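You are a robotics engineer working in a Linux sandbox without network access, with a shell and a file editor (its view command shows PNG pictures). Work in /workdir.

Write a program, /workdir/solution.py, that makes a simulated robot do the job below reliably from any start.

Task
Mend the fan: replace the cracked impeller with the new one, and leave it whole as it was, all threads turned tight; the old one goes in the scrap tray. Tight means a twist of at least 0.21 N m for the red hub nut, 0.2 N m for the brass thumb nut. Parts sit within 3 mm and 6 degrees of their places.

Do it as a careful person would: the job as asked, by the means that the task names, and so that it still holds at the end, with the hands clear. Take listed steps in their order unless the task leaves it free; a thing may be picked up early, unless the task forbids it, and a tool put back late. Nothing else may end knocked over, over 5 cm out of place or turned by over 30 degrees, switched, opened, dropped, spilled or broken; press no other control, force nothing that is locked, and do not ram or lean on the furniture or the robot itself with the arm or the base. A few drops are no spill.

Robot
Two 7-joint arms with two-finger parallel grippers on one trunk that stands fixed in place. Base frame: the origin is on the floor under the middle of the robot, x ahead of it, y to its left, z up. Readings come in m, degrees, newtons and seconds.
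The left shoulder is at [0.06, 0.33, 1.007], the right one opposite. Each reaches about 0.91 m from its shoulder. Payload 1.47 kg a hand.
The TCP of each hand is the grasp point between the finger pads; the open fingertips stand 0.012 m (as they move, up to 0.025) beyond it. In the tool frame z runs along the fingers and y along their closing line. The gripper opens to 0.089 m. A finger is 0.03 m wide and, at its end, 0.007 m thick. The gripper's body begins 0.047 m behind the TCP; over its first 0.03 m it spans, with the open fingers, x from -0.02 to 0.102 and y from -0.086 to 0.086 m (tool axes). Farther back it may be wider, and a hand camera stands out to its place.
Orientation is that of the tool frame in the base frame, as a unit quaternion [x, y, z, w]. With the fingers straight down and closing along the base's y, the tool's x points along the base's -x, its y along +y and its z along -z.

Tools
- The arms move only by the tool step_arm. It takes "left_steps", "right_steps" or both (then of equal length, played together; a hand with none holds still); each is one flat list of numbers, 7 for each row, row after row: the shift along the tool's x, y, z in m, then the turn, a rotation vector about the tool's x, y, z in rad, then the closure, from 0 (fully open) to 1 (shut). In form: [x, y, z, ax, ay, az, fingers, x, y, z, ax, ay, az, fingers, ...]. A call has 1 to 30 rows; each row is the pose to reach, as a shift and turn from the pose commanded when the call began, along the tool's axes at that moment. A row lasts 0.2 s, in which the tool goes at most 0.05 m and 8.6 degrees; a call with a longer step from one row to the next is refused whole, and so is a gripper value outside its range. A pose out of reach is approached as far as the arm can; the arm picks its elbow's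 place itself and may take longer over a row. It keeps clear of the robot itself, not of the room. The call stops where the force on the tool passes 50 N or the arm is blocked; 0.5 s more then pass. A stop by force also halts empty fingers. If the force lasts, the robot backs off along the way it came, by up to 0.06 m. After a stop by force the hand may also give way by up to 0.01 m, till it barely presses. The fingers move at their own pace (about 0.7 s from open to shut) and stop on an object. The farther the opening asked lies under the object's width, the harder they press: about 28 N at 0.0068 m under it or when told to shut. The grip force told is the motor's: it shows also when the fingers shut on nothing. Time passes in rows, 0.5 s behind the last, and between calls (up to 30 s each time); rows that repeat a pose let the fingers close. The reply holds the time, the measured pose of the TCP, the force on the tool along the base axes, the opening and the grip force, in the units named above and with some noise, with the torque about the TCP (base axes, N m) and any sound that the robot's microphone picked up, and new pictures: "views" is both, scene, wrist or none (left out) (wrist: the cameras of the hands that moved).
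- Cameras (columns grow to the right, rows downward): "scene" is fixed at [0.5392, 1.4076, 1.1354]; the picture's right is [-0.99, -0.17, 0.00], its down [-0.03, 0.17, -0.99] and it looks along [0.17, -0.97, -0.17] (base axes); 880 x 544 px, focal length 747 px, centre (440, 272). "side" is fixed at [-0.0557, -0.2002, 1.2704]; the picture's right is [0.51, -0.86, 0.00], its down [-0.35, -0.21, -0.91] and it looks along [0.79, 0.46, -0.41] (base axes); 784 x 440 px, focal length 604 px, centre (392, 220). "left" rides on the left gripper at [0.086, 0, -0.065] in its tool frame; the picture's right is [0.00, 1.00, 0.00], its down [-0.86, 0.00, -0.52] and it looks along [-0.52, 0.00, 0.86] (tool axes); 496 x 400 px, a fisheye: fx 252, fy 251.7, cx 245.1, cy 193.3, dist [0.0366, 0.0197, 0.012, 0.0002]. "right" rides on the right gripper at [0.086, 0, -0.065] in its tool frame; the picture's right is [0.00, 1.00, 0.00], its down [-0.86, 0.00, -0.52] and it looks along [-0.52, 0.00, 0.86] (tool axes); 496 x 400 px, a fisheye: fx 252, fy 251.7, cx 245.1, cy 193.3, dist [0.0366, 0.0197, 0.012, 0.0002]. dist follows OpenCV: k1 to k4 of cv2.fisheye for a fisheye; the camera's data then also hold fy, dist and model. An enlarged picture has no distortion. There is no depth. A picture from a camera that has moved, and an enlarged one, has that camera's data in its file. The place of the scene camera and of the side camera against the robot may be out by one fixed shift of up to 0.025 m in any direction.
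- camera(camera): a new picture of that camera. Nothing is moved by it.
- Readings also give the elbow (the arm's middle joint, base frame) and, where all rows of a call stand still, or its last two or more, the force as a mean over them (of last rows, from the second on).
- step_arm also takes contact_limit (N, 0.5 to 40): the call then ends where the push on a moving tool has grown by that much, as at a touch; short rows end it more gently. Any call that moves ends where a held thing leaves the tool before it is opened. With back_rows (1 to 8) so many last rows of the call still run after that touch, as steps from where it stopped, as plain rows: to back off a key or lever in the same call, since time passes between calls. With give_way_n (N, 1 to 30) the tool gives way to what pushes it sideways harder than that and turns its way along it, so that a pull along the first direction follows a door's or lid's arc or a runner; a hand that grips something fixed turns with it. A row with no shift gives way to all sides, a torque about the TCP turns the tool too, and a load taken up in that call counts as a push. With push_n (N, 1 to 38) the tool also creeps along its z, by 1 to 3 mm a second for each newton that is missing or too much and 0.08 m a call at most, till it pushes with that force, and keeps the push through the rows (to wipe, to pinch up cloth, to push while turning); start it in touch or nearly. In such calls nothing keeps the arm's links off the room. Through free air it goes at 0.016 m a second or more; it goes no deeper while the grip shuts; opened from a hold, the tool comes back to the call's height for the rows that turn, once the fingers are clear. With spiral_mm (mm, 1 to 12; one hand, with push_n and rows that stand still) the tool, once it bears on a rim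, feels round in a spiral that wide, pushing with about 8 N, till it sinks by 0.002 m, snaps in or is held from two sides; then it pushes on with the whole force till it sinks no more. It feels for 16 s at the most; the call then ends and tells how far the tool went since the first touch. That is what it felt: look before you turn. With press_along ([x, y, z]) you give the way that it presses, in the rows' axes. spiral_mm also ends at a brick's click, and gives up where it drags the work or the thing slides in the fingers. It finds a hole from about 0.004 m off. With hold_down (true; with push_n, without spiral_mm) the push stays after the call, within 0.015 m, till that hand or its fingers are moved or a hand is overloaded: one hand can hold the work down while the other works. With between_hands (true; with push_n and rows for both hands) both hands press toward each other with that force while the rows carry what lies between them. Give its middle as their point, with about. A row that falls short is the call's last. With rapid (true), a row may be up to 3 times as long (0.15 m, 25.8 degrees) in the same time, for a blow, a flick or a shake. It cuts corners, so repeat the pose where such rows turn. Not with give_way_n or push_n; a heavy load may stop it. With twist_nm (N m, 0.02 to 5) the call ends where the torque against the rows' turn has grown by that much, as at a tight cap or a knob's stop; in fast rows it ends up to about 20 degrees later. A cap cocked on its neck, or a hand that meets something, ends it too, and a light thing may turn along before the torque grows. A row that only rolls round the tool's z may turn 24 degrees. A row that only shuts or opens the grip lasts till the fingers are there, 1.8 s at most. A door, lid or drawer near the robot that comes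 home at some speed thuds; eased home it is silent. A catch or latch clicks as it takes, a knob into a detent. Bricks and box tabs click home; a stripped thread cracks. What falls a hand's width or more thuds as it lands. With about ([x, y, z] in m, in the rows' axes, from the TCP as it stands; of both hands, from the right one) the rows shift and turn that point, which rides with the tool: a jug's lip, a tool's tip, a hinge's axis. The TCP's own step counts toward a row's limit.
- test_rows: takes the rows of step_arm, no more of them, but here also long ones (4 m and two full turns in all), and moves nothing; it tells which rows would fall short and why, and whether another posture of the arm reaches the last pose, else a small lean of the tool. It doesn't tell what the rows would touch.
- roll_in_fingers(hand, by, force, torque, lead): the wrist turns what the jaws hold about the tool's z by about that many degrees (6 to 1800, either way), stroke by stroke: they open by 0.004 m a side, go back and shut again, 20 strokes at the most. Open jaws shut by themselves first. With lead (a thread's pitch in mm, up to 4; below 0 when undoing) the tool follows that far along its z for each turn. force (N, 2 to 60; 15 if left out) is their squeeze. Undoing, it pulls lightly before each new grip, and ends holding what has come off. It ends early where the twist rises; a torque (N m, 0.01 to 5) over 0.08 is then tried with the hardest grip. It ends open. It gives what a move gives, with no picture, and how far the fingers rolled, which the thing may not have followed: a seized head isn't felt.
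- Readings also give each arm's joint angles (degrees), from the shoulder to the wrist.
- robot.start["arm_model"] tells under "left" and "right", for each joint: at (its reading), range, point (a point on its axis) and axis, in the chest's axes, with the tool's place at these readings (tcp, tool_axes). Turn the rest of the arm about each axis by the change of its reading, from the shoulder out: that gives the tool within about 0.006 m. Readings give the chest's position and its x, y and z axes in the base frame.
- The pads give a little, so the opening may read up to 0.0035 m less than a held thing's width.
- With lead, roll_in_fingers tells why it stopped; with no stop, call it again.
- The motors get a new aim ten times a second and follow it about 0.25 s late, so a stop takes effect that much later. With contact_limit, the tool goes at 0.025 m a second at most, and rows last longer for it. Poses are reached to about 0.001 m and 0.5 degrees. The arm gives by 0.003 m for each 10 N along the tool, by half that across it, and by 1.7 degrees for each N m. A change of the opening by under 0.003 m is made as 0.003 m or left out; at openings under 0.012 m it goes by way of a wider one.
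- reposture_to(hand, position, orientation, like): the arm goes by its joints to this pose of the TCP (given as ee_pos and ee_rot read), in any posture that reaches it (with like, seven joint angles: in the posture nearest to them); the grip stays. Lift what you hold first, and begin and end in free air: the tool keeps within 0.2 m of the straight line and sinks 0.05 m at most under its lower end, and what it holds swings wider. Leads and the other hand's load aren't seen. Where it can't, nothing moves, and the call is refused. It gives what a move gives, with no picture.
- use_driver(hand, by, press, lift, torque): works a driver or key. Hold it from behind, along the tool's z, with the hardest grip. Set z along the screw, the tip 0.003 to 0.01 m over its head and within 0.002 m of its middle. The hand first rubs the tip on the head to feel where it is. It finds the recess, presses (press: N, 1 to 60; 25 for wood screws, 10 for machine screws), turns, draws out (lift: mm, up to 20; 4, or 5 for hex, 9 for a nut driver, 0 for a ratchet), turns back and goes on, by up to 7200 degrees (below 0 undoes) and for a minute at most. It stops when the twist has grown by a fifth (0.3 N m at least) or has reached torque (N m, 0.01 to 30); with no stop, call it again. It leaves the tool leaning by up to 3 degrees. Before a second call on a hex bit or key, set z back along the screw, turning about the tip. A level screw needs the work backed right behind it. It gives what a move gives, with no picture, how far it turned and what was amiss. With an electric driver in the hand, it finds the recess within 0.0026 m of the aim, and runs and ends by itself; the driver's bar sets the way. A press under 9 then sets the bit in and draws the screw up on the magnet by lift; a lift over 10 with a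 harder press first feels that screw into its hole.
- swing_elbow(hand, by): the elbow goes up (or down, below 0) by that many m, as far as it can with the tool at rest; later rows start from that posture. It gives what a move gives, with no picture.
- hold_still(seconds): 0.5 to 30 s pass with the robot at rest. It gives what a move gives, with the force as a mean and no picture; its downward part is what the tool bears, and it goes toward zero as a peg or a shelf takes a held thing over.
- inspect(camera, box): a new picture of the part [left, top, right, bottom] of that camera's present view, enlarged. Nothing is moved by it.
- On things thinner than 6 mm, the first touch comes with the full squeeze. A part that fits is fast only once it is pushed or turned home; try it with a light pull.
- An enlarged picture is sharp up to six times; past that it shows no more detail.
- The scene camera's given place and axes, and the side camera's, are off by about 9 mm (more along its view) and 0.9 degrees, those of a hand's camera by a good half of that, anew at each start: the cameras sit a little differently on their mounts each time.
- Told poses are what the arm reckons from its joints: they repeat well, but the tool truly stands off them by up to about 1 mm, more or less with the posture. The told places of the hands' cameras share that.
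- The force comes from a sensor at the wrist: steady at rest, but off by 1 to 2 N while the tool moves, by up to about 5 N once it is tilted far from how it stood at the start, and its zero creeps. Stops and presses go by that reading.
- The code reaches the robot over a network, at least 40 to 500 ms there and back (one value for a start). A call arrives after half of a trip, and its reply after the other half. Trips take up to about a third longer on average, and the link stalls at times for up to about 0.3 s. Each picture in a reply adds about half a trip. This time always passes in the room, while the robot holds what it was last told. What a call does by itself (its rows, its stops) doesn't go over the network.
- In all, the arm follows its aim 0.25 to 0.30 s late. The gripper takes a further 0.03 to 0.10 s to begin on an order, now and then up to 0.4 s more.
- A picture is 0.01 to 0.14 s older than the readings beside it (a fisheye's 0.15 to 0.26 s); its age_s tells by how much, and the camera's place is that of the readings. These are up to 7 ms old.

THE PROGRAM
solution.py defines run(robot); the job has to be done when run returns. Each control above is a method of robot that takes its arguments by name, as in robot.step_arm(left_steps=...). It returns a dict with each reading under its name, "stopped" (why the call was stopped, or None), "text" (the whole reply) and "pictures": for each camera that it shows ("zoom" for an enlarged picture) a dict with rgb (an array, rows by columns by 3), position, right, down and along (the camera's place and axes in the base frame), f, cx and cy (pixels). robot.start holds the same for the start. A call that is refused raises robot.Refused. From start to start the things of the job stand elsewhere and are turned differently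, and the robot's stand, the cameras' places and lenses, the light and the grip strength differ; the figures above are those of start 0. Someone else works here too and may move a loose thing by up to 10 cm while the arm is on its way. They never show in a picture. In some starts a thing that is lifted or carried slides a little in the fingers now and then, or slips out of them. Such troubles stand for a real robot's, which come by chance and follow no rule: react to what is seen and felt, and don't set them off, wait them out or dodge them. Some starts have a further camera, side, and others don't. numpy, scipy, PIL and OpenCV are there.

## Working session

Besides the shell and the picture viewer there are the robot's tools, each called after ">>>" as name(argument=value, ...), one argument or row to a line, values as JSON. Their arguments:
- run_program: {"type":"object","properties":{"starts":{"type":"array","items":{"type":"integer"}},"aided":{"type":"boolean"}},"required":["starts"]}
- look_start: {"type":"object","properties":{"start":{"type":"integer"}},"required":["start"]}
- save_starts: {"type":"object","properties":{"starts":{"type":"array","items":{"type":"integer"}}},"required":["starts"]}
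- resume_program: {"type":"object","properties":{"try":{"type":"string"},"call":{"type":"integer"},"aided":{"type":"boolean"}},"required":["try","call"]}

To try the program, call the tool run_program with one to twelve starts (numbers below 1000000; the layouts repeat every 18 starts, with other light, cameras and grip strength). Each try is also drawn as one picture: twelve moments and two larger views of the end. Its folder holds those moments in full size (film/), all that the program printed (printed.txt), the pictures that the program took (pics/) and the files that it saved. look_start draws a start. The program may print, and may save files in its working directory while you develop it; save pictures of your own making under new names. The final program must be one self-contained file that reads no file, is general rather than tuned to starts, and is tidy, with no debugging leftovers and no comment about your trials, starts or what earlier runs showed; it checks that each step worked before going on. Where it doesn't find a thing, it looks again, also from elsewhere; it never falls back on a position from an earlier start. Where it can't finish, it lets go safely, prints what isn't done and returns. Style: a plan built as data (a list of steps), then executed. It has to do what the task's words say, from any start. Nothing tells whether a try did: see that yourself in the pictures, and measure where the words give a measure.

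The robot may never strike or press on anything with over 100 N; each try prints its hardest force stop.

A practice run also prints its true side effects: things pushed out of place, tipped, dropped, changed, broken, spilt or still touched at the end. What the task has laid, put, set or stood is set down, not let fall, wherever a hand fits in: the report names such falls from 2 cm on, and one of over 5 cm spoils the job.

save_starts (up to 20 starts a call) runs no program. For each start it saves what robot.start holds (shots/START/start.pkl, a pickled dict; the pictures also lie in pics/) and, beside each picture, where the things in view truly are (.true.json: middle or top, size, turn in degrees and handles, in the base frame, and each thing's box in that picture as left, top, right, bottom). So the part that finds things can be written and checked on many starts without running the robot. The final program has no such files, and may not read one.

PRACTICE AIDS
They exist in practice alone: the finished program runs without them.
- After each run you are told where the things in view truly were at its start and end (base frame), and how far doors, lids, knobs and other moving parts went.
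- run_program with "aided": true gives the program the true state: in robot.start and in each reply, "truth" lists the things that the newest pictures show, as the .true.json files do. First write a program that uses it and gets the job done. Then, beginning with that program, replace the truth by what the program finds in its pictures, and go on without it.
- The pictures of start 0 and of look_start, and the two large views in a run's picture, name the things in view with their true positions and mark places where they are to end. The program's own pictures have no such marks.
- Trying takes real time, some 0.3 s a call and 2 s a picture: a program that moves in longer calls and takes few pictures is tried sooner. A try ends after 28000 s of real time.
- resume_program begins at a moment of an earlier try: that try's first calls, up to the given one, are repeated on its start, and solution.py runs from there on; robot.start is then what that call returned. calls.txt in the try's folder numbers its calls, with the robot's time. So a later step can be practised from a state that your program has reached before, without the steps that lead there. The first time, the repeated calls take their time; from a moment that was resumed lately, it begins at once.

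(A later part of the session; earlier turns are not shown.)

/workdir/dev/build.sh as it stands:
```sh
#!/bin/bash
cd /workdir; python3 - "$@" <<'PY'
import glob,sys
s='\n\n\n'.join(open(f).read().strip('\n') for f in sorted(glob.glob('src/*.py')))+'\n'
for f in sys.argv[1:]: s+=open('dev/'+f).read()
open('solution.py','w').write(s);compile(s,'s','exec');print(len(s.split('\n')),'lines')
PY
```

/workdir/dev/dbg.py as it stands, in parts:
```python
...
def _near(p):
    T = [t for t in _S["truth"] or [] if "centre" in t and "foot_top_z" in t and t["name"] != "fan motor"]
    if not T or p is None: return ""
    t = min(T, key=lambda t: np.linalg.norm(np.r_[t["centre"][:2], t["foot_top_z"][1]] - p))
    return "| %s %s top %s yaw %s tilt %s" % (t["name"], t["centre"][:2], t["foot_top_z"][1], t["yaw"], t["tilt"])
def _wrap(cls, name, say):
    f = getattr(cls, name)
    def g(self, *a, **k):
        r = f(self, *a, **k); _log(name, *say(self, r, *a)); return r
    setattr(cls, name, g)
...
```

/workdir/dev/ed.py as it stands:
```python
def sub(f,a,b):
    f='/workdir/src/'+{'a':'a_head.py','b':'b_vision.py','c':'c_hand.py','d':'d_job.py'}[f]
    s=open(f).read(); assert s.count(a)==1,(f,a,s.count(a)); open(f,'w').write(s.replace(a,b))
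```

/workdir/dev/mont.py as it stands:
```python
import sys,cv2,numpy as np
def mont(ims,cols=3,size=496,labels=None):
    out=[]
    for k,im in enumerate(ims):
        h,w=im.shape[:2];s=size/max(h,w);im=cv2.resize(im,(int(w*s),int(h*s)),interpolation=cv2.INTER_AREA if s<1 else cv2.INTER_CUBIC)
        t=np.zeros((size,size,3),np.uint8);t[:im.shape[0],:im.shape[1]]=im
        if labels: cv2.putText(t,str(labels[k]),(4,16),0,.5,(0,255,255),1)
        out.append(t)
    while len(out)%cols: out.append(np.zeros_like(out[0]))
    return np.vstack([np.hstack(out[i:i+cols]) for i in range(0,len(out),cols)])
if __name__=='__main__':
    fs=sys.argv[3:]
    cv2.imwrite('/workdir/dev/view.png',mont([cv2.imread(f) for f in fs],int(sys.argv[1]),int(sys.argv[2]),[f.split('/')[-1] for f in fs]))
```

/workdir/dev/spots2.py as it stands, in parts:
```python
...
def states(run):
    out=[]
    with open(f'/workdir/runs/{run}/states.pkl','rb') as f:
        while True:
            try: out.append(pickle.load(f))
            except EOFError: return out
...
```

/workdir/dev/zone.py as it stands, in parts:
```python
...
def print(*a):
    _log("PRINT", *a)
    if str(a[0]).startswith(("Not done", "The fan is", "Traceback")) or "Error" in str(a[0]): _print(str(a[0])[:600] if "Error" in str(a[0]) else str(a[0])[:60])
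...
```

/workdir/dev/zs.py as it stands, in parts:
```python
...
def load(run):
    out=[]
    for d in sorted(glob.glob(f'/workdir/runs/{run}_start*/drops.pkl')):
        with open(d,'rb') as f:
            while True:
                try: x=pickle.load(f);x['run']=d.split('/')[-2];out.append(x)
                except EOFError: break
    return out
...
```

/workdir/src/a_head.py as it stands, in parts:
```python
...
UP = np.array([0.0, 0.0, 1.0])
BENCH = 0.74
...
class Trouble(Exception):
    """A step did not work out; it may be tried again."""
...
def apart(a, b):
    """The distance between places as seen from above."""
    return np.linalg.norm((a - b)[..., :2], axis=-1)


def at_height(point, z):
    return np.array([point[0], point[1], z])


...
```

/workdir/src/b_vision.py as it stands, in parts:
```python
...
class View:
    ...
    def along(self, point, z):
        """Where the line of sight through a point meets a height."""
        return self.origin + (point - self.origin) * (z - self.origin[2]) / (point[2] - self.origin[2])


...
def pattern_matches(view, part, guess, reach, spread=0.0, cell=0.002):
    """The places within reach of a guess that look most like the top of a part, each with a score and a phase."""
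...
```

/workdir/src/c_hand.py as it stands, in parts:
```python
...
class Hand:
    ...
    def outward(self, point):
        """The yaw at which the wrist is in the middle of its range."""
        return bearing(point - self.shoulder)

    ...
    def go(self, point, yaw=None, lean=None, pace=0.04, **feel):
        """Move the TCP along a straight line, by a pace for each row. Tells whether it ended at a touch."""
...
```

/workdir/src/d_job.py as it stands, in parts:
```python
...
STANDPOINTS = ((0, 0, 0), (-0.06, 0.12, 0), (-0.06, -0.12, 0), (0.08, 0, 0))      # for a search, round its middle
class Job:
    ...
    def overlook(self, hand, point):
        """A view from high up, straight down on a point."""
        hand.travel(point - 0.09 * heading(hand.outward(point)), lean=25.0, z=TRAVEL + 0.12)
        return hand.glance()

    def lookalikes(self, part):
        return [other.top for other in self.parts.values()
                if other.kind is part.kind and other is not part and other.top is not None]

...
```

```bash
cd /workdir && sed -n 135,200p runs/037_start13/log.txt | cut -c1-260; ls runs/037_start13/pics | head -80 | tr '\n' ' '
```

```text
  90  154.3     l 6 [0.7051 0.1557 0.8967] yaw 115.2 lean -0.1 J 30.5 141.0 w 0.0248 F [0.0, -0.2, -0.8] Tz 0.0 {'contact_limit': 4}  
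  91  157.5     l 13 [0.7043 0.1555 0.941 ] yaw 115.2 lean -0.0 J 30.1 140.1 w 0.0248 F [0.3, -0.6, -1.2] Tz 0.0 {'contact_limit': 6}  
  91  157.5 STEP ('stage', 'first thumb nut')
  92  161.3     l 16 [0.6356 0.0274 0.9407] yaw 12.5 lean 0.0 J 49.6 56.7 w 0.0328 F [0.5, -0.1, -0.3] Tz 0.01   ['heard: thud']
  93  163.3     l 6 [0.6357 0.0275 0.9407] yaw 12.5 lean 0.0 J 49.6 56.7 w 0.0 F [0.6, -0.2, -0.2] Tz 0.01   
  95  163.3 STAGED first thumb nut from [0.638 0.033 0.929] fan [0.63, 0.119] [([0.733, -0.165], [0.74, 0.755], 180), ([0.56, 0.166], [0.86, 0.875], 0), ([0.624, 0.035], [0.86, 0.875], 0)]
  96  164.3     l 1 [0.6357 0.0275 0.9407] yaw 12.5 lean 0.0 J 49.6 56.7 w 0.0 F [0.6, -0.2, -0.1] Tz 0.01   
  96  164.3 TROUBLE the first thumb nut slipped out of the fingers
  97  165.1     r 1 [ 0.4801 -0.49    1.1201] yaw -21.0 lean -0.2 J -1.4 0.2 w 0.0888 F [0.1, -0.2, -0.6] Tz 0.0   
  98  166.1     l 1 [0.6357 0.0275 0.9407] yaw 12.5 lean 0.0 J 49.6 56.7 w 0.01 F [0.5, -0.3, -0.1] Tz 0.01   
  99  167.1     r 2 [ 0.4801 -0.49    1.1201] yaw -21.0 lean -0.2 J -1.4 0.2 w 0.0888 F [0.1, -0.1, -0.6] Tz -0.01   
 100  169.1     l 7 [0.6363 0.0277 0.9401] yaw -27.7 lean -0.1 J 53.9 17.7 w 0.0368 F [0.3, -0.1, -0.1] Tz 0.0   
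 101  169.1        search_rings 0.19 [0.644  0.0335 0.755 ]
 101  169.1 examine first thumb nut False guess [0.6363 0.0277 0.755 ] -> [0.6363 0.0277 0.755 ] spin 0.0 | cracked impeller [0.629, 0.12] top 0.828 yaw -64.0 tilt 0
 102  170.8     l 5 [0.5566 0.0702 1.0595] yaw -27.5 lean 24.8 J 100.9 17.7 w 0.0368 F [-0.4, -0.1, -1.3] Tz 0.06   
 104  174.1     l 12 [0.481  0.4906 1.1182] yaw 20.6 lean 0.1 J 109.7 24.4 w 0.0368 F [0.4, -0.1, -0.4] Tz 0.01   
 105  177.1 reposture left [-26.0, -4.7, 4.7, 96.9, 0.7, 87.8, -0.9] None
 106  181.6     l 19 [ 0.7239 -0.1563  0.9411] yaw -36.2 lean 31.2 J 22.1 8.3 w 0.0368 F [-1.0, -0.2, -1.0] Tz 0.12   
 107  181.6        search_rings 0.95 [ 0.7333 -0.1636  0.751 ]
 108  181.6        search_rings 0.93 [ 0.7317 -0.1644  0.751 ]
 108  181.6        fit_rings 0.97 [ 0.7319 -0.1646  0.7542]
 108  181.6        search_rings 0.91 [ 0.7319 -0.1643  0.7542]
 108  181.6 examine first thumb nut True guess [ 0.7323 -0.1643  0.755 ] -> [ 0.732  -0.1647  0.755 ] spin 0.0 | brass thumb nut [0.733, -0.165] top 0.755 yaw 10.0 tilt 180
 109  182.9     r 2 [ 0.4801 -0.4898  1.1199] yaw -21.0 lean 0.2 J -1.3 0.3 w 0.0888 F [0.3, 0.1, -0.5] Tz 0.0   
 109  182.9 RESULT ok 0
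 109  182.9 STEP ('stage', 'first thumb nut')
 110  183.9     l 2 [ 0.7212 -0.1565  0.9394] yaw -36.2 lean 31.2 J 22.0 8.8 w 0.0368 F [-0.9, 0.1, -1.0] Tz 0.09   
 111  183.9        search_rings 0.93 [ 0.7317 -0.1647  0.755 ]
 112  183.9        search_rings 0.93 [ 0.732  -0.1647  0.755 ]
 112  183.9        fit_rings 0.96 [ 0.7319 -0.1648  0.7542]
 112  183.9        search_rings 0.91 [ 0.7319 -0.1646  0.7542]
 112  183.9 examine first thumb nut True guess [ 0.732  -0.1647  0.755 ] -> [ 0.732  -0.1649  0.755 ] spin 0.0 | brass thumb nut [0.733, -0.165] top 0.755 yaw 10.0 tilt 180
 113  185.2     l 2 [ 0.7218 -0.1573  0.9405] yaw -39.9 lean 30.9 J 23.9 3.5 w 0.0368 F [-0.8, -0.2, -1.2] Tz 0.1   
 114  187.0     l 5 [ 0.7246 -0.1594  0.8038] yaw -40.5 lean 30.6 J 21.0 4.3 w 0.0368 F [-0.8, -0.4, -1.1] Tz 0.11   
 115  187.0        search_rings 0.78 [ 0.7325 -0.1646  0.755 ]
 115  187.0        fit_rings 0.93 [ 0.7325 -0.1649  0.7547]
 115  187.0        search_rings 0.82 [ 0.7325 -0.1646  0.7547]
 115  187.0 examine first thumb nut True guess [ 0.732  -0.1649  0.755 ] -> [ 0.7325 -0.1649  0.755 ] spin 0.0 | brass thumb nut [0.733, -0.165] top 0.755 yaw 10.0 tilt 180
 116  188.1     l 2 [ 0.7272 -0.161   0.7972] yaw -40.5 lean 30.9 J 21.5 3.3 w 0.0372 F [-1.9, 0.1, 2.8] Tz 0.08   
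 117  189.1     l 2 [ 0.7271 -0.1611  0.7971] yaw -40.3 lean 30.9 J 20.8 4.0 w 0.0372 F [-1.7, -0.5, 6.1] Tz 0.13   
 118  190.1     l 2 [ 0.7276 -0.161   0.7967] yaw -40.4 lean 30.9 J 21.2 3.4 w 0.0376 F [-2.4, -0.4, 10.0] Tz 0.07   
 119  191.1     l 2 [ 0.7275 -0.161   0.7967] yaw -40.3 lean 30.9 J 20.7 3.8 w 0.0376 F [-1.3, -2.5, 12.0] Tz 0.13   
 120  192.1     l 2 [ 0.7272 -0.161   0.7961] yaw -40.4 lean 31.0 J 21.1 3.6 w 0.038 F [-1.5, -2.9, 14.9] Tz 0.15   
 121  193.2     l 2 [ 0.7222 -0.1527  0.7683] yaw -40.8 lean 28.7 J 20.6 3.0 w 0.0368 F [-0.5, -1.0, 0.1] Tz 0.14  stopped in row 2 (left hand): the force on the tool passed its limit at 98  ['stops so far: 1, the hardest at 98 N']
 121  193.2 TROUBLE the left arm was stopped: stopped in row 2 (left hand): the force on the tool passed its limit at 98 N (the readings are from after the stop); the commanded pose is now the measured one
 122  194.1     r 1 [ 0.4799 -0.4901  1.12  ] yaw -21.0 lean 0.2 J -1.3 0.3 w 0.0888 F [0.2, 0.0, -0.5] Tz 0.01   ['stops so far: 1, the hardest at 98 N']
 123  195.1     l 1 [ 0.7219 -0.1527  0.7679] yaw -40.8 lean 28.7 J 20.6 3.1 w 0.0468 F [-0.7, -0.2, -1.1] Tz 0.1   ['stops so far: 1, the hardest at 98 N']
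 124  196.9     l 6 [ 0.716  -0.1486  0.9407] yaw -40.7 lean 28.8 J 22.7 1.7 w 0.0468 F [-0.8, -0.2, -1.4] Tz 0.1   ['stops so far: 1, the hardest at 98 N']
 125  197.9     r 2 [ 0.48   -0.4901  1.12  ] yaw -21.0 lean 0.2 J -1.3 0.3 w 0.0888 F [0.1, 0.0, -0.4] Tz 0.01   ['stops so far: 1, the hardest at 98 N']
 125  197.9 RESULT ok 0
 125  197.9 STEP ('unscrew', 'second thumb nut')
 126  200.5     l 10 [0.5591 0.1666 0.9401] yaw -18.2 lean -0.2 J 19.9 3.4 w 0.0368 F [0.5, -0.2, -0.4] Tz 0.0   ['stops so far: 1, the hardest at 98 N']
 127  200.5        search_rings 0.96 [0.5593 0.1663 0.875 ]
 128  200.5        search_rings 0.96 [0.5588 0.166  0.875 ]
 128  200.5        fit_rings 1.00 [0.559  0.1661 0.8754]
 128  200.5        search_rings 0.97 [0.559  0.1661 0.8754]
 128  200.5 examine second thumb nut True guess [0.5591 0.166  0.875 ] -> [0.5587 0.1661 0.875 ] spin 0.0 | brass thumb nut [0.56, 0.166] top 0.875 yaw -64.0 tilt 0
 129  205.2     l 19 [0.5593 0.1663 0.9406] yaw 110.1 lean -0.1 J 7.2 129.4 w 0.0368 F [0.1, -0.1, -0.4] Tz 0.01   ['stops so far: 1, the hardest at 98 N']
 130  206.2     l 2 [0.5582 0.1654 0.9166] yaw 110.1 lean -0.1 J 7.1 129.6 w 0.0368 F [0.4, -0.1, -0.2] Tz 0.0   ['stops so far: 1, the hardest at 98 N']
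 131  206.2        search_rings 0.66 [0.5587 0.1656 0.875 ]
 131  206.2        fit_rings 0.85 [0.5589 0.1653 0.8744]
 131  206.2        search_rings 0.70 [0.5589 0.1653 0.8744]
 131  206.2 examine second thumb nut True guess [0.5587 0.1661 0.875 ] -> [0.5588 0.1657 0.875 ] spin 0.0 | brass thumb nut [0.56, 0.166] top 0.875 yaw -64.0 tilt 0
 132  207.4     l 2 [0.559  0.1661 0.9048] yaw 110.1 lean -0.1 J 7.0 129.6 w 0.0368 F [0.2, -0.1, -0.1] Tz 0.01   ['stops so far: 1, the hardest at 98 N']
 133  209.4     l 7 [0.5588 0.1658 0.8873] yaw 110.1 lean -0.1 J 11.0 130.8 w 0.0368 F [0.4, 0.0, -0.3] Tz 0.01 {'contact_limit': 5}  ['stops so far: 1, the hardest at 98 N']
 134  214.0     l 15 [0.5587 0.1656 0.888 ] yaw 197.9 lean -0.0 J 47.2 -130.5 w 0.0248 F [-0.8, 1.3, 0.3] Tz -0.02   ['stops so far: 1, the hardest at 98 N']
000_left.json 000_left.png 000_right.json 000_right.png 000_scene.json 000_scene.png 000_side.json 000_side.png 001_left.json 001_left.png 002_right.json 002_right.png 010_left.json 010_left.png 013_left.json 013_left.png 015_left.json 015_left.png 018_left.json 018_left.png 020_zoom.json 020_zoom.png 023_zoom.json 023_zoom.png 024_zoom.json 024_zoom.png 026_zoom.json 026_zoom.png 027_zoom.json 027_zoom.png 029_zoom.json 029_zoom.png 030_zoom.json 030_zoom.png 033_zoom.json 033_zoom.png 034_zoom.json 034_zoom.png 036_zoom.json 036_zoom.png 037_zoom.json 037_zoom.png 040_zoom.json 040_zoom.png 041_zoom.json 041_zoom.png 044_zoom.json 044_zoom.png 045_zoom.json 045_zoom.png 047_zoom.json 047_zoom.png 048_zoom.json 048_zoom.png 049_left.json 049_left.png 052_left.json 052_left.png 054_zoom.json 054_zoom.png 056_zoom.json 056_zoom.png 060_zoom.json 060_zoom.png 073_zoom.json 073_zoom.png 076_zoom.json 076_zoom.png 077_zoom.json 077_zoom.png 080_zoom.json 080_zoom.png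 1003_zoom.json 1003_zoom.png 1004_zoom.json 1004_zoom.png 1006_left.json 1006_left.png 1008_zoom.json 1008_zoom.png 
```

```bash
cd /workdir && cat dev/pic.py; python3 dev/pic.py 037_start13 3 440 103 107 115; ls runs/037_start13/film
```

```text
"""pic.py RUN cols size call call ...  -> dev/view.png with the pictures taken at these calls"""
import sys,glob,cv2,numpy as np
sys.path.insert(0,'/workdir/dev')
from mont import mont
def table(run):
    calls=[int(l.split()[0]) for l in open(f'/workdir/runs/{run}/calls.txt') if l.split()[-1] in('inspect','camera')]
    pics=[p for p in sorted(glob.glob(f'/workdir/runs/{run}/pics/*.png'),key=lambda p:int(p.split('/')[-1].split('_')[0])) if not p.split('/')[-1].startswith('000')]
    return dict(zip(calls[::-1],pics[::-1]))
if __name__=='__main__':
    T=table(sys.argv[1]);ims=[]
    for c in sys.argv[4:]:
        im=cv2.imread(T[int(c)]);cv2.putText(im,c,(5,25),0,.9,(0,255,0),2);ims.append(im)
    cv2.imwrite('/workdir/dev/view.png',mont(ims,int(sys.argv[2]),int(sys.argv[3])))
00_0s.png
01_55s.png
02_104s.png
03_205s.png
04_317s.png
05_522s.png
06_658s.png
07_801s.png
08_969s.png
09_1365s.png
10_1601s.png
11_1917s.png
```

View /workdir/dev/view.png

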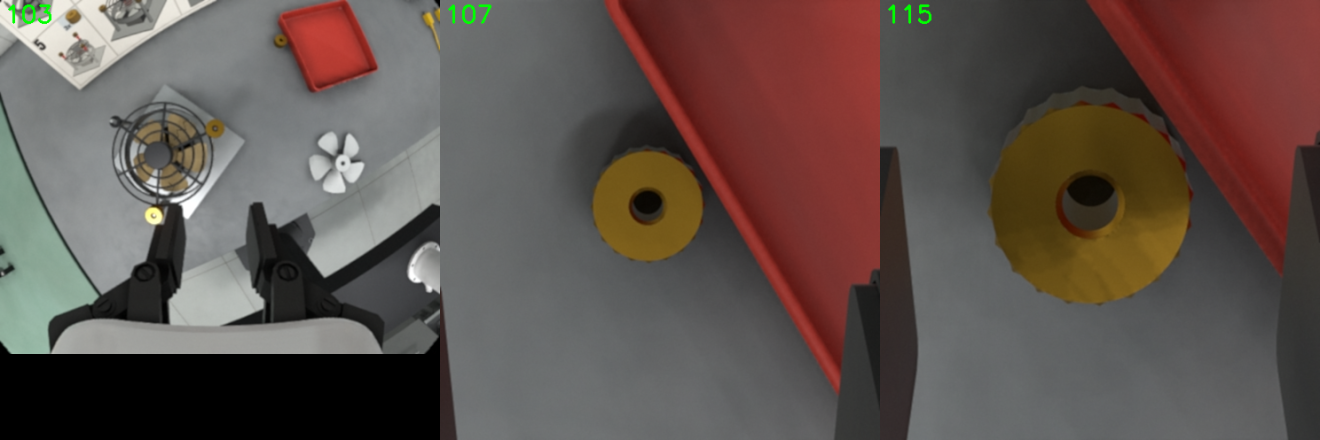

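```bash
cd /workdir && ls shots | tr '\n' ' '; python3 - <<'EOF'
import json,glob
for s in range(18):
    T={}
    for f in glob.glob(f'shots/{s}/pics/*.true.json')+glob.glob(f'shots/{s}/*.true.json'):
        d=json.load(open(f))
        d=d if isinstance(d,list) else d.get('things',d)
        for t in d: T[t['name']]=t
    if s==0: print({k:{a:b for a,b in v.items() if a!='box'} for k,v in T.items() if k in('leaflet','fan motor')}, list(T))
    g=lambda n:(T[n].get('centre') or T[n].get('top'))[:2] if n in T else None
    print(s,'fan',g('fan motor'),'leaf',g('leaflet'),T.get('leaflet',{}).get('yaw'),'tray',g('scrap tray'),'new',g('new impeller'))
EOF
awk '$1>=153 && $1<=200' runs/037_start4/log.txt | grep -v "^ *[0-9]* *[0-9.]* *[lr] " | cut -c1-200 | head -40
```

```text
0 1 10 11 12 13 14 15 16 17 2 3 4 5 6 7 8 9 {'fan motor': {'name': 'fan motor', 'centre': [0.667, 0.301, 0.806], 'size': [0.19, 0.19, 0.132], 'yaw': -47.0, 'tilt': 0, 'foot_top_z': [0.74, 0.872]}} ['fan motor', 'new impeller', 'fan guard', 'red hub nut', 'brass thumb nut', 'cracked impeller', 'scrap', 'scrap tray']
0 fan [0.667, 0.301] leaf None None tray [0.786, -0.045] new [0.599, 0.026]
1 fan [0.689, 0.177] leaf None None tray [0.736, -0.145] new [0.546, -0.194]
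2 fan [0.63, 0.061] leaf None None tray None new [0.492, -0.209]
3 fan [0.593, 0.296] leaf None None tray None new [0.49, 0.002]
4 fan [0.704, 0.178] leaf None None tray [0.578, -0.136] new [0.488, 0.097]
5 fan [0.515, 0.201] leaf None None tray [0.586, -0.145] new [0.369, -0.061]
6 fan [0.59, 0.348] leaf None None tray [0.636, -0.095] new [0.452, 0.12]
7 fan [0.654, 0.142] leaf None None tray None new [0.541, -0.157]
8 fan [0.48, 0.031] leaf [0.75, 0.141] -99.0 tray [0.586, -0.195] new [0.356, -0.231]
9 fan [0.559, 0.204] leaf None None tray [0.686, -0.145] new [0.484, -0.096]
10 fan [0.524, 0.16] leaf None None tray [0.586, -0.095] new [0.398, -0.143]
11 fan [0.615, 0.264] leaf None None tray [0.647, -0.054] new [0.447, 0.028]
12 fan [0.69, 0.063] leaf None None tray [0.736, -0.245] new [0.537, -0.244]
13 fan [0.656, 0.119] leaf None None tray None new [0.462, -0.161]
14 fan [0.616, 0.125] leaf None None tray [0.461, -0.296] new [0.507, -0.1]
15 fan [0.626, 0.197] leaf None None tray [0.686, -0.095] new [0.478, -0.053]
16 fan [0.626, 0.063] leaf None None tray None new [0.43, -0.167]
17 fan [0.62, 0.321] leaf None None tray None new [0.449, 0.058]
 155  358.0 STAGED first thumb nut from [0.721 0.232 0.928] fan [0.64, 0.231] [([0.844, 0.331], [0.74, 0.755], 0), ([0.611, 0.31], [0.86, 0.875], 0), ([0.586, 0.167], [0.86, 0.875], 0)]
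 156  360.4 TROUBLE the first thumb nut slipped out of the fingers
 161  365.7        search_rings 0.29 [0.7307 0.2221 0.8783]
 161  365.7 examine first thumb nut False guess [0.7228 0.2168 0.881 ] -> [0.7239 0.2179 0.9283] spin 72.5 | fan guard [0.649, 0.23] top 0.876 yaw -100.0 tilt 0
 163  367.8        search_rings 0.23 [0.7271 0.2264 0.755 ]
 163  367.8 examine first thumb nut False guess [0.7239 0.2179 0.755 ] -> [0.7239 0.2179 0.755 ] spin 72.5 | cracked impeller [0.64, 0.231] top 0.828 yaw -100.0 tilt 0
 167  373.2        search_rings 0.23 [0.5467 0.119  0.763 ]
 167  373.2 examine first thumb nut False guess [0.5459 0.1339 0.755 ] -> [0.7239 0.2179 0.755 ] spin 72.5 | cracked impeller [0.64, 0.231] top 0.828 yaw -100.0 tilt 0
 171  378.9        search_rings 0.18 [0.5987 0.3479 0.763 ]
 171  378.9 examine first thumb nut False guess [0.5799 0.3499 0.755 ] -> [0.7239 0.2179 0.755 ] spin 72.5 | cracked impeller [0.64, 0.231] top 0.828 yaw -100.0 tilt 0
 173  380.9        search_rings 0.16 [0.5807 0.3345 0.763 ]
 173  380.9 examine first thumb nut False guess [0.5819 0.3539 0.755 ] -> [0.7239 0.2179 0.755 ] spin 72.5 | cracked impeller [0.64, 0.231] top 0.828 yaw -100.0 tilt 0
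 179  388.8        search_rings 0.26 [0.6179 0.2817 0.763 ]
 179  388.8 examine first thumb nut False guess [0.6079 0.2979 0.755 ] -> [0.7239 0.2179 0.755 ] spin 72.5 | cracked impeller [0.64, 0.231] top 0.828 yaw -100.0 tilt 0
 181  391.9        search_rings 0.14 [0.5716 0.1272 0.763 ]
 181  391.9 examine first thumb nut False guess [0.5759 0.1079 0.755 ] -> [0.7239 0.2179 0.755 ] spin 72.5 | cracked impeller [0.64, 0.231] top 0.828 yaw -100.0 tilt 0
 185  397.1        search_rings 0.29 [0.6351 0.2148 0.763 ]
 185  397.1 examine first thumb nut False guess [0.6539 0.2219 0.755 ] -> [0.7239 0.2179 0.755 ] spin 72.5 | cracked impeller [0.64, 0.231] top 0.828 yaw -100.0 tilt 0
 189  402.7        search_rings 0.31 [0.5784 0.2053 0.747 ]
 189  402.7 examine first thumb nut False guess [0.5739 0.1859 0.755 ] -> [0.7239 0.2179 0.755 ] spin 72.5 | cracked impeller [0.64, 0.231] top 0.828 yaw -100.0 tilt 0
 191  405.7        search_rings 0.09 [0.6218 0.3888 0.755 ]
 191  405.7 examine first thumb nut False guess [0.6079 0.3819 0.755 ] -> [0.7239 0.2179 0.755 ] spin 72.5 | cracked impeller [0.64, 0.231] top 0.828 yaw -100.0 tilt 0
 195  410.6        search_rings 0.07 [0.6275 0.3973 0.759 ]
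 195  410.6 examine first thumb nut False guess [0.6059 0.4019 0.755 ] -> [0.7239 0.2179 0.755 ] spin 72.5 | cracked impeller [0.64, 0.231] top 0.828 yaw -100.0 tilt 0
 199  416.4 TROUBLE the first thumb nut is not to be found
```

```bash
cd /workdir && python3 dev/pic.py 037_start4 3 480 163 166 169 2>&1 | tail -1; grep -n "camera" runs/037_start4/calls.txt | awk -F: '{print $2}' | awk '$1>=155 && $1<=200 || $1>=587 && $1<=604' | tr '\n' ';'
```

```text
KeyError: 166
155 359.1 s camera;165 370.8 s camera;177 386.6 s camera;187 400.5 s camera;199 416.9 s camera;587 1300.2 s camera;597 1312.0 s camera;599 1314.4 s camera;601 1317.5 s camera;603 1320.3 s camera;
```

```bash
cd /workdir && python3 dev/pic.py 037_start4 3 496 165 177 187 597 599 603; python3 - <<'EOF'
import glob,re
seen={}
for f in glob.glob('runs/*/log.txt'): pass
EOF
awk '$1>=585 && $1<=604' runs/037_start4/log.txt | grep -v "^ *[0-9]* *[0-9.]* *[lr] " | cut -c1-200 | head
```

```text
 587 1299.2 STAGED third thumb nut from [0.587 0.162 0.928] fan [0.64, 0.231] [([0.844, 0.331], [0.74, 0.755], 0), ([0.69, 0.495], [0.74, 0.755], 180), ([0.801, -0.014], [0.735, 0.77], 90)]
 588 1301.6 TROUBLE the third thumb nut slipped out of the fingers
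 593 1306.8        search_rings 0.31 [0.5967 0.164  0.881 ]
 593 1306.8 examine third thumb nut False guess [0.5861 0.1669 0.881 ] -> [0.5865 0.1673 0.9273] spin -30.2 | fan guard [0.648, 0.23] top 0.876 yaw -100.0 tilt 0
 595 1308.9        search_rings 0.20 [0.5825 0.1574 0.755 ]
 595 1308.9 examine third thumb nut False guess [0.5865 0.1673 0.755 ] -> [0.5865 0.1673 0.755 ] spin -30.2 | cracked impeller [0.64, 0.232] top 0.828 yaw -100.0 tilt 0
 603 1319.9 TROUBLE the third thumb nut is not to be found
```

View /workdir/dev/view.png

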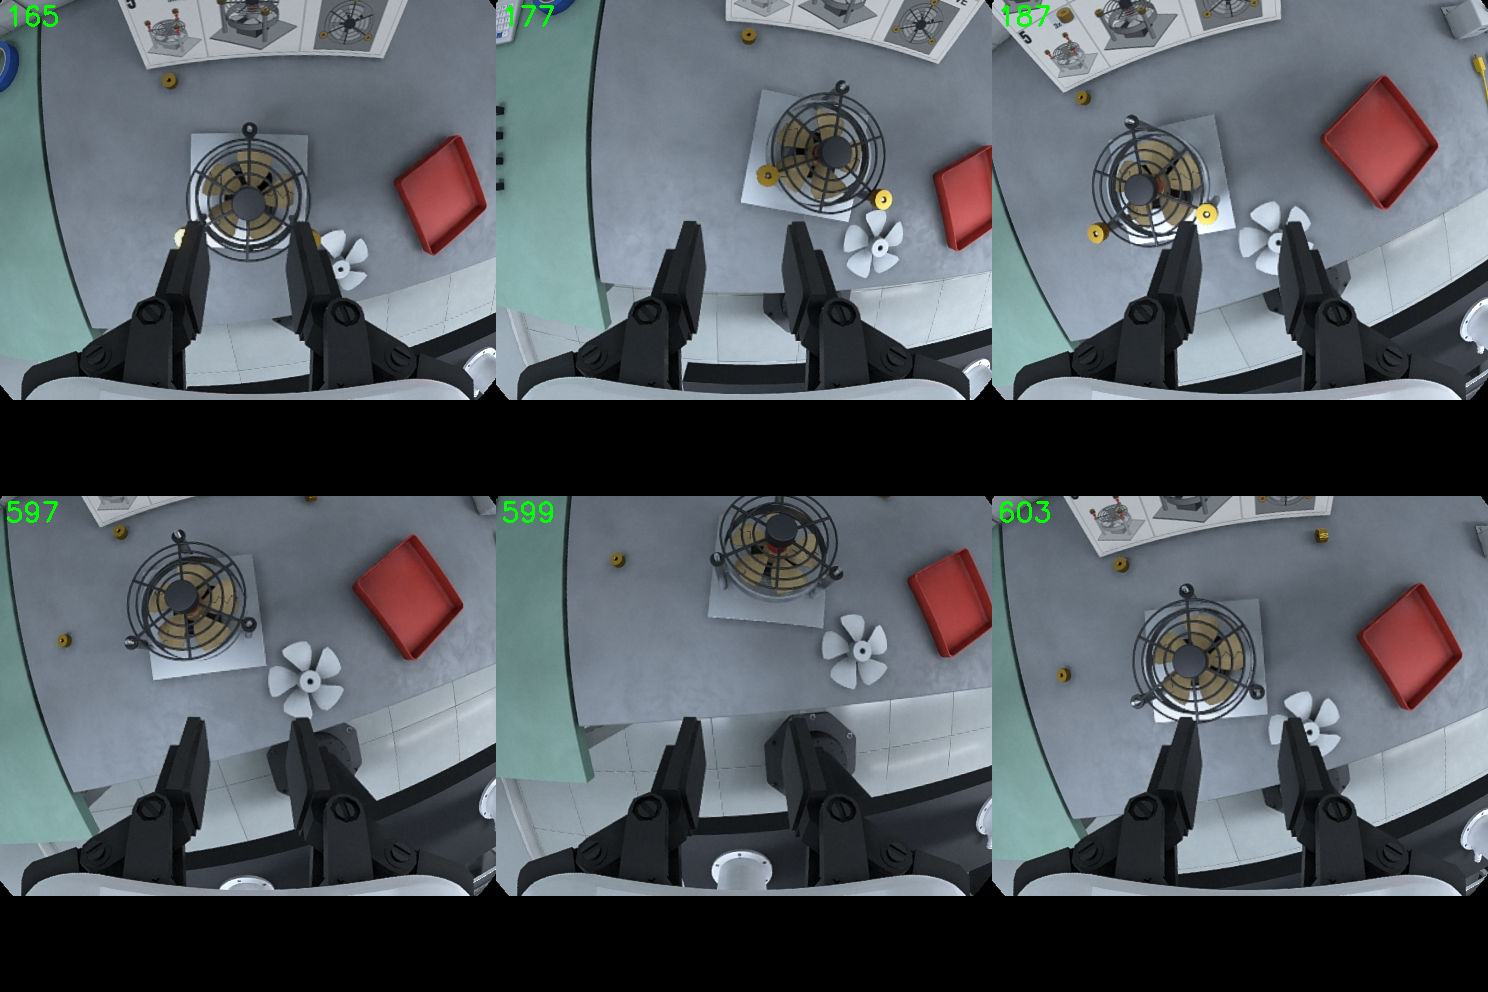

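```bash
cd /workdir/dev && cat > edit8.py <<'EOF'
from ed import sub
sub('c','''        for _ in range(8):
            now = self.outward(self.tcp) + self.wrist
''','''        for _ in range(8):
            start, before = self.tcp, self.axes
            now = self.outward(self.tcp) + self.wrist
''')
sub('c','''                return False
        raise Trouble(f"the {self.side} arm does not reach''','''                return False
            if np.linalg.norm(self.tcp - start) < 0.001 and np.allclose(self.axes, before, atol=0.02):
                break
        raise Trouble(f"the {self.side} arm does not reach''')
sub('d','''        if (met or hand.go(part.top + above + 0.018 * UP, **care)
                or hand.go(part.top + above, pace=0.003, contact_limit=5)):
''','''        if met or hand.go(part.top + above, pace=0.003, contact_limit=5):
''')
sub('d','''        others, level = self.lookalikes(part), at_height(last, kind.seat if part.mounted else BENCH + kind.height)
        for shift in STANDPOINTS:
            matches = pattern_matches(self.overlook(hand, level + shift), part, level, 0.25)
            guesses = [top for _, top, _ in matches
                       if top[0] < last[0] + 0.12 and all(apart(top, other) > kind.radius for other in others)]
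            for guess in guesses[:3]:
''','''        level = at_height(last, kind.seat if part.mounted else BENCH + kind.height)
        for shift in STANDPOINTS:
            view = self.overlook(hand, level + shift)
            others = [view.along(other, level[2]) for other in self.lookalikes(part)]
            guesses = [top for _, top, _ in pattern_matches(view, part, level, 0.4)
                       if self.approachable(top, last) and all(apart(top, other) > 0.015 for other in others)]
            for guess in guesses[:3]:
''')
sub('d','''    def locate(self, hand, part):''','''    def approachable(self, point, near):
        """Whether a point lies where the bench showed bare, or near another one and not much farther back."""
        round_about = self.bare[apart(self.grid, point) < 0.025]
        return round_about.size and round_about.all() or apart(point, near) < 0.25 and point[0] < near[0] + 0.12

    def locate(self, hand, part):''')
EOF
python3 edit8.py && ./build.sh && cd .. && python3 - <<'EOF'
import pickle,numpy as np,cv2
ims=[]
for r in ('037_start4','037_start13','037_start1','037_start7'):
    f=open(f'runs/{r}/states.pkl','rb');S=[]
    while True:
        try:S.append(pickle.load(f))
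        except EOFError:break
    st=S[2][2];g,b=st['grid'],st['bare']
    im=np.dstack([b*200]*3).astype(np.uint8)
    for p in ([0.844,0.331],[0.801,-0.014]) if r.endswith('t4') else ():
        d=np.hypot(*(g[...,:2]-p).transpose(2,0,1));im[d<0.0125]=(0,200,255);print(b[d<0.025].mean())
    ims.append(cv2.resize(im[::-1,::-1],None,fx=2,fy=2,interpolation=0))
cv2.imwrite('dev/view.png',np.hstack(ims))
EOF
```

```text
1374 lines
1.0
1.0
```

View /workdir/dev/view.png

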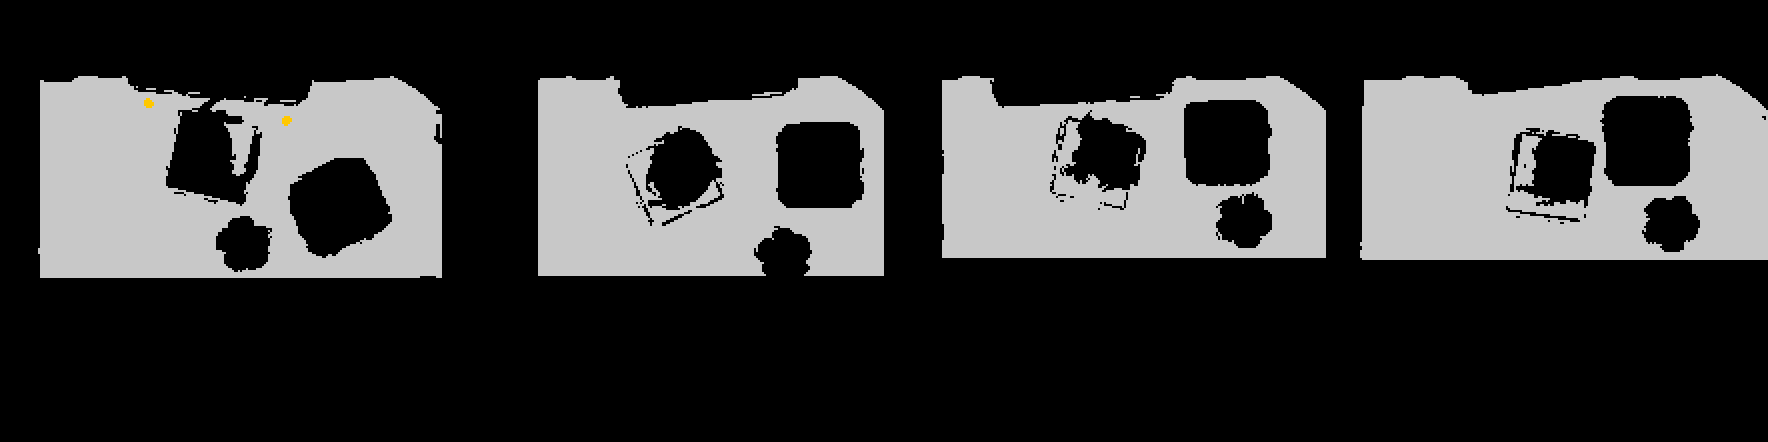

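```bash
cd /workdir/dev && python3 - <<'EOF'
from ed import sub
sub('d','''all(apart(top, other) > 0.015 for other in others)]''','''all(apart(top, other) > kind.radius for other in others)]''')
sub('d','''        return round_about.size and round_about.all() or apart(point, near) < 0.25 and point[0] < near[0] + 0.12''','''        return (round_about.size and round_about.all()) or (apart(point, near) < 0.25 and point[0] < near[0] + 0.12)''')
EOF
cat > stage2.py <<'EOF'

_wrap(Job, "locate_aslant", lambda s, r, h, p: (p.name, p.top, "tilt %.0f" % np.degrees(np.arccos(r[2])), "axis", r, _near(p.top)))
_wrap(Job, "way_in", lambda s, r, h, p, a: (r[0], "turn %.0f lean %.0f slant %.0f" % (r[1] - h.outward(p.top), r[2], r[3])))
_wrap(Job, "let_go", lambda s, r: ("RESULT ok",))
ATTEMPTS = 4
EOF
./build.sh dbg.py stage.py stage2.py; awk 'length>120' ../src/*.py
```

```text
1482 lines
```

>>> run_program(
  starts=[0,3,8,11,14,16],
  aided=true,
)

```text
start 0: the program ran to its end; ended at 868 s after 478 calls; force stops 0; side effects: none; picture: runs/038_start0/film.png
truly, at the start (base frame, m): fan motor middle [0.667, 0.301, 0.806], turned -47.0 degrees; new impeller middle [0.599, 0.026, 0.754], turned -100.0 degrees; fan guard middle [0.673, 0.307, 0.866], turned -47.0 degrees; red hub nut middle [0.667, 0.301, 0.835], turned -47.0 degrees; brass thumb nut middle [0.729, 0.358, 0.867], turned -47.0 degrees; brass thumb nut middle [0.587, 0.326, 0.867], turned -47.0 degrees; brass thumb nut middle [0.685, 0.219, 0.867], turned -47.0 degrees; cracked impeller middle [0.667, 0.301, 0.814], turned -47.0 degrees; scrap top [0.786, -0.045, 0.744], turned -90.0 degrees; scrap tray middle [0.786, -0.045, 0.755], turned -90.0 degrees
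truly, at the end (base frame, m): 
Not done: set aside first thumb nut; unscrew second thumb nu

start 3: the program ran to its end; ended at 2005 s after 988 calls; force stops 0; side effects: none; picture: runs/038_start3/film.png
truly, at the start (base frame, m): fan motor middle [0.593, 0.296, 0.806], turned -31.0 degrees; new impeller middle [0.49, 0.002, 0.754], turned 26.0 degrees; fan guard middle [0.597, 0.303, 0.866], turned -31.0 degrees; red hub nut middle [0.593, 0.296, 0.835], turned -31.0 degrees; brass thumb nut middle [0.636, 0.368, 0.867], turned -31.0 degrees; brass thumb nut middle [0.509, 0.298, 0.867], turned -31.0 degrees; brass thumb nut middle [0.633, 0.222, 0.867], turned -31.0 degrees; cracked impeller middle [0.592, 0.296, 0.814], turned -31.0 degrees; scrap top [0.716, -0.043, 0.744], turned 131.0 degrees
truly, at the end (base frame, m): fan motor middle [0.592, 0.296, 0.806], turned -31.0 degrees; new impeller middle [0.592, 0.296, 0.814], turned 40.0 degrees; fan guard middle [0.597, 0.303, 0.866], turned -31.0 degrees; red hub nut middle [0.592, 0.296, 0.835], turned -11.0 degrees; brass thumb nut middle [0.636, 0.368, 0.867], turned -109.0 degrees; brass thumb nut middle [0.508, 0.298, 0.867], turned -97.0 degrees; brass thumb nut middle [0.746, 0.573, 0.752], turned 146.0 degrees; cracked impeller middle [0.719, -0.042, 0.758], turned -106.0 degrees; scrap top [0.716, -0.043, 0.744], turned 131.0 degrees; yellow lead middle [0.532, -0.54, 0.743]; yellow plug middle [0.66, -0.51, 0.748], turned -90.0 degrees; yellow plug middle [0.66, -0.57, 0.748], turned -90.0 degrees
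Not done: put on third thumb nut; tighten third thumb nut; p

start 8: the program ran to its end; ended at 1118 s after 604 calls; force stops 0; side effects: none; picture: runs/038_start8/film.png
truly, at the start (base frame, m): fan motor middle [0.48, 0.031, 0.806], turned -109.0 degrees; new impeller middle [0.356, -0.231, 0.754], turned -58.0 degrees; fan guard middle [0.488, 0.029, 0.866], turned -109.0 degrees; red hub nut middle [0.48, 0.031, 0.835], turned -109.0 degrees; brass thumb nut middle [0.56, 0.004, 0.867], turned -109.0 degrees; brass thumb nut middle [0.464, 0.114, 0.867], turned -109.0 degrees; brass thumb nut middle [0.417, -0.024, 0.867], turned -109.0 degrees; cracked impeller middle [0.48, 0.032, 0.814], turned -109.0 degrees; scrap top [0.586, -0.195, 0.744], turned -90.0 degrees; scrap tray middle [0.586, -0.195, 0.755], turned -90.0 degrees; leaflet middle [0.75, 0.141, 0.873], turned -99.0 degrees
truly, at the end (base frame, m): fan motor middle [0.48, 0.032, 0.806], turned -109.0 degrees; new impeller middle [0.479, 0.032, 0.814], turned -37.0 degrees; fan guard middle [0.488, 0.029, 0.866], turned -109.0 degrees; red hub nut middle [0.48, 0.032, 0.835], turned 163.0 degrees; brass thumb nut middle [0.559, 0.004, 0.867], turned -171.0 degrees; brass thumb nut middle [0.464, 0.115, 0.867], turned -179.0 degrees; brass thumb nut middle [0.416, -0.023, 0.867], turned -163.0 degrees; cracked impeller middle [0.588, -0.194, 0.758], turned -103.0 degrees; scrap top [0.586, -0.195, 0.744], turned -90.0 degrees; yellow plug middle [0.56, -0.56, 0.748], turned -90.0 degrees; yellow lead middle [0.432, -0.59, 0.743]; yellow plug middle [0.56, -0.62, 0.748], turned -90.0 degrees
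The fan is mended.

start 11: the program ran to its end; ended at 1004 s after 572 calls; force stops 0; side effects: cf hub nut on the floor; picture: runs/038_start11/film.png
truly, at the start (base frame, m): fan motor middle [0.615, 0.264, 0.806], turned -64.0 degrees; new impeller middle [0.447, 0.028, 0.754], turned -121.0 degrees; fan guard middle [0.623, 0.267, 0.866], turned -64.0 degrees; red hub nut middle [0.615, 0.264, 0.835], turned -64.0 degrees; brass thumb nut middle [0.691, 0.301, 0.867], turned -64.0 degrees; brass thumb nut middle [0.545, 0.31, 0.867], turned -64.0 degrees; brass thumb nut middle [0.61, 0.18, 0.867], turned -64.0 degrees; cracked impeller middle [0.615, 0.264, 0.814], turned -64.0 degrees; scrap top [0.647, -0.054, 0.744], turned -86.0 degrees; scrap tray middle [0.647, -0.054, 0.755], turned -86.0 degrees
truly, at the end (base frame, m): fan motor middle [0.615, 0.264, 0.806], turned -64.0 degrees; new impeller middle [0.447, 0.028, 0.754], turned -121.0 degrees; fan guard middle [0.465, 0.464, 0.75], turned -10.0 degrees; red hub nut middle [0.022, 0.516, 0.007], turned -160.0 degrees; brass thumb nut middle [0.619, 0.46, 0.747], turned -58.0 degrees; brass thumb nut middle [0.594, 0.516, 0.747], turned -88.0 degrees; brass thumb nut middle [0.544, 0.087, 0.747], turned -176.0 degrees; cracked impeller middle [0.615, 0.264, 0.814], turned -64.0 degrees; scrap top [0.647, -0.054, 0.744], turned -86.0 degrees; yellow lead middle [0.482, -0.54, 0.743]; yellow plug middle [0.61, -0.51, 0.748], turned -90.0 degrees; yellow plug middle [0.61, -0.57, 0.748], turned -90.0 degrees
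Not done: set aside hub nut; scrap cracked impeller; put on

start 14: the program ran to its end; ended at 1046 s after 543 calls; force stops 0; side effects: none; picture: runs/038_start14/film.png
truly, at the start (base frame, m): fan motor middle [0.616, 0.125, 0.806], turned -138.0 degrees; new impeller middle [0.507, -0.1, 0.754], turned -2.0 degrees; fan guard middle [0.621, 0.119, 0.866], turned -138.0 degrees; red hub nut middle [0.616, 0.125, 0.835], turned -138.0 degrees; brass thumb nut middle [0.672, 0.063, 0.867], turned -138.0 degrees; brass thumb nut middle [0.641, 0.205, 0.867], turned -138.0 degrees; brass thumb nut middle [0.533, 0.108, 0.867], turned -138.0 degrees; cracked impeller middle [0.616, 0.126, 0.814], turned -138.0 degrees; scrap top [0.461, -0.296, 0.744], turned -16.0 degrees; scrap tray middle [0.461, -0.296, 0.755], turned -16.0 degrees
truly, at the end (base frame, m): fan motor middle [0.615, 0.125, 0.806], turned -138.0 degrees; new impeller middle [0.615, 0.125, 0.814], turned 10.0 degrees; fan guard middle [0.622, 0.118, 0.866], turned -138.0 degrees; red hub nut middle [0.615, 0.125, 0.835], turned 144.0 degrees; brass thumb nut middle [0.672, 0.063, 0.867], turned 128.0 degrees; brass thumb nut middle [0.641, 0.205, 0.867], turned 163.0 degrees; brass thumb nut middle [0.533, 0.108, 0.867], turned 145.0 degrees; cracked impeller middle [0.461, -0.298, 0.758], turned -175.0 degrees; scrap top [0.461, -0.296, 0.744], turned -16.0 degrees; yellow lead middle [0.482, -0.64, 0.743]; yellow plug middle [0.61, -0.61, 0.748], turned -90.0 degrees; scrap tray middle [0.461, -0.296, 0.755], turned -16.0 degrees; yellow plug middle [0.61, -0.67, 0.748], turned -90.0 degrees
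The fan is mended.

start 16: the program ran to its end; ended at 1181 s after 613 calls; force stops 0; side effects: none; picture: runs/038_start16/film.png
truly, at the start (base frame, m): fan motor middle [0.626, 0.063, 0.806], turned -80.0 degrees; new impeller middle [0.43, -0.167, 0.754], turned 2.0 degrees; fan guard middle [0.634, 0.064, 0.866], turned -80.0 degrees; red hub nut middle [0.626, 0.063, 0.835], turned -80.0 degrees; brass thumb nut middle [0.708, 0.078, 0.867], turned -80.0 degrees; brass thumb nut middle [0.571, 0.127, 0.867], turned -80.0 degrees; brass thumb nut middle [0.597, -0.016, 0.867], turned -80.0 degrees; cracked impeller middle [0.626, 0.063, 0.814], turned -80.0 degrees; scrap top [0.636, -0.195, 0.744], turned -90.0 degrees
truly, at the end (base frame, m): fan motor middle [0.623, 0.063, 0.806], turned -78.0 degrees; new impeller middle [0.623, 0.063, 0.814], turned -7.0 degrees; fan guard middle [0.633, 0.065, 0.866], turned -78.0 degrees; red hub nut middle [0.623, 0.063, 0.835], turned -155.0 degrees; brass thumb nut middle [0.706, 0.081, 0.867], turned -128.0 degrees; brass thumb nut middle [0.567, 0.125, 0.867], turned -149.0 degrees; brass thumb nut middle [0.598, -0.017, 0.867], turned -173.0 degrees; cracked impeller middle [0.639, -0.196, 0.758], turned -87.0 degrees; scrap top [0.636, -0.195, 0.744], turned -90.0 degrees; yellow lead middle [0.482, -0.59, 0.743]; yellow plug middle [0.61, -0.56, 0.748], turned -90.0 degrees; yellow plug middle [0.61, -0.62, 0.748], turned -90.0 degrees
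The fan is mended.
```

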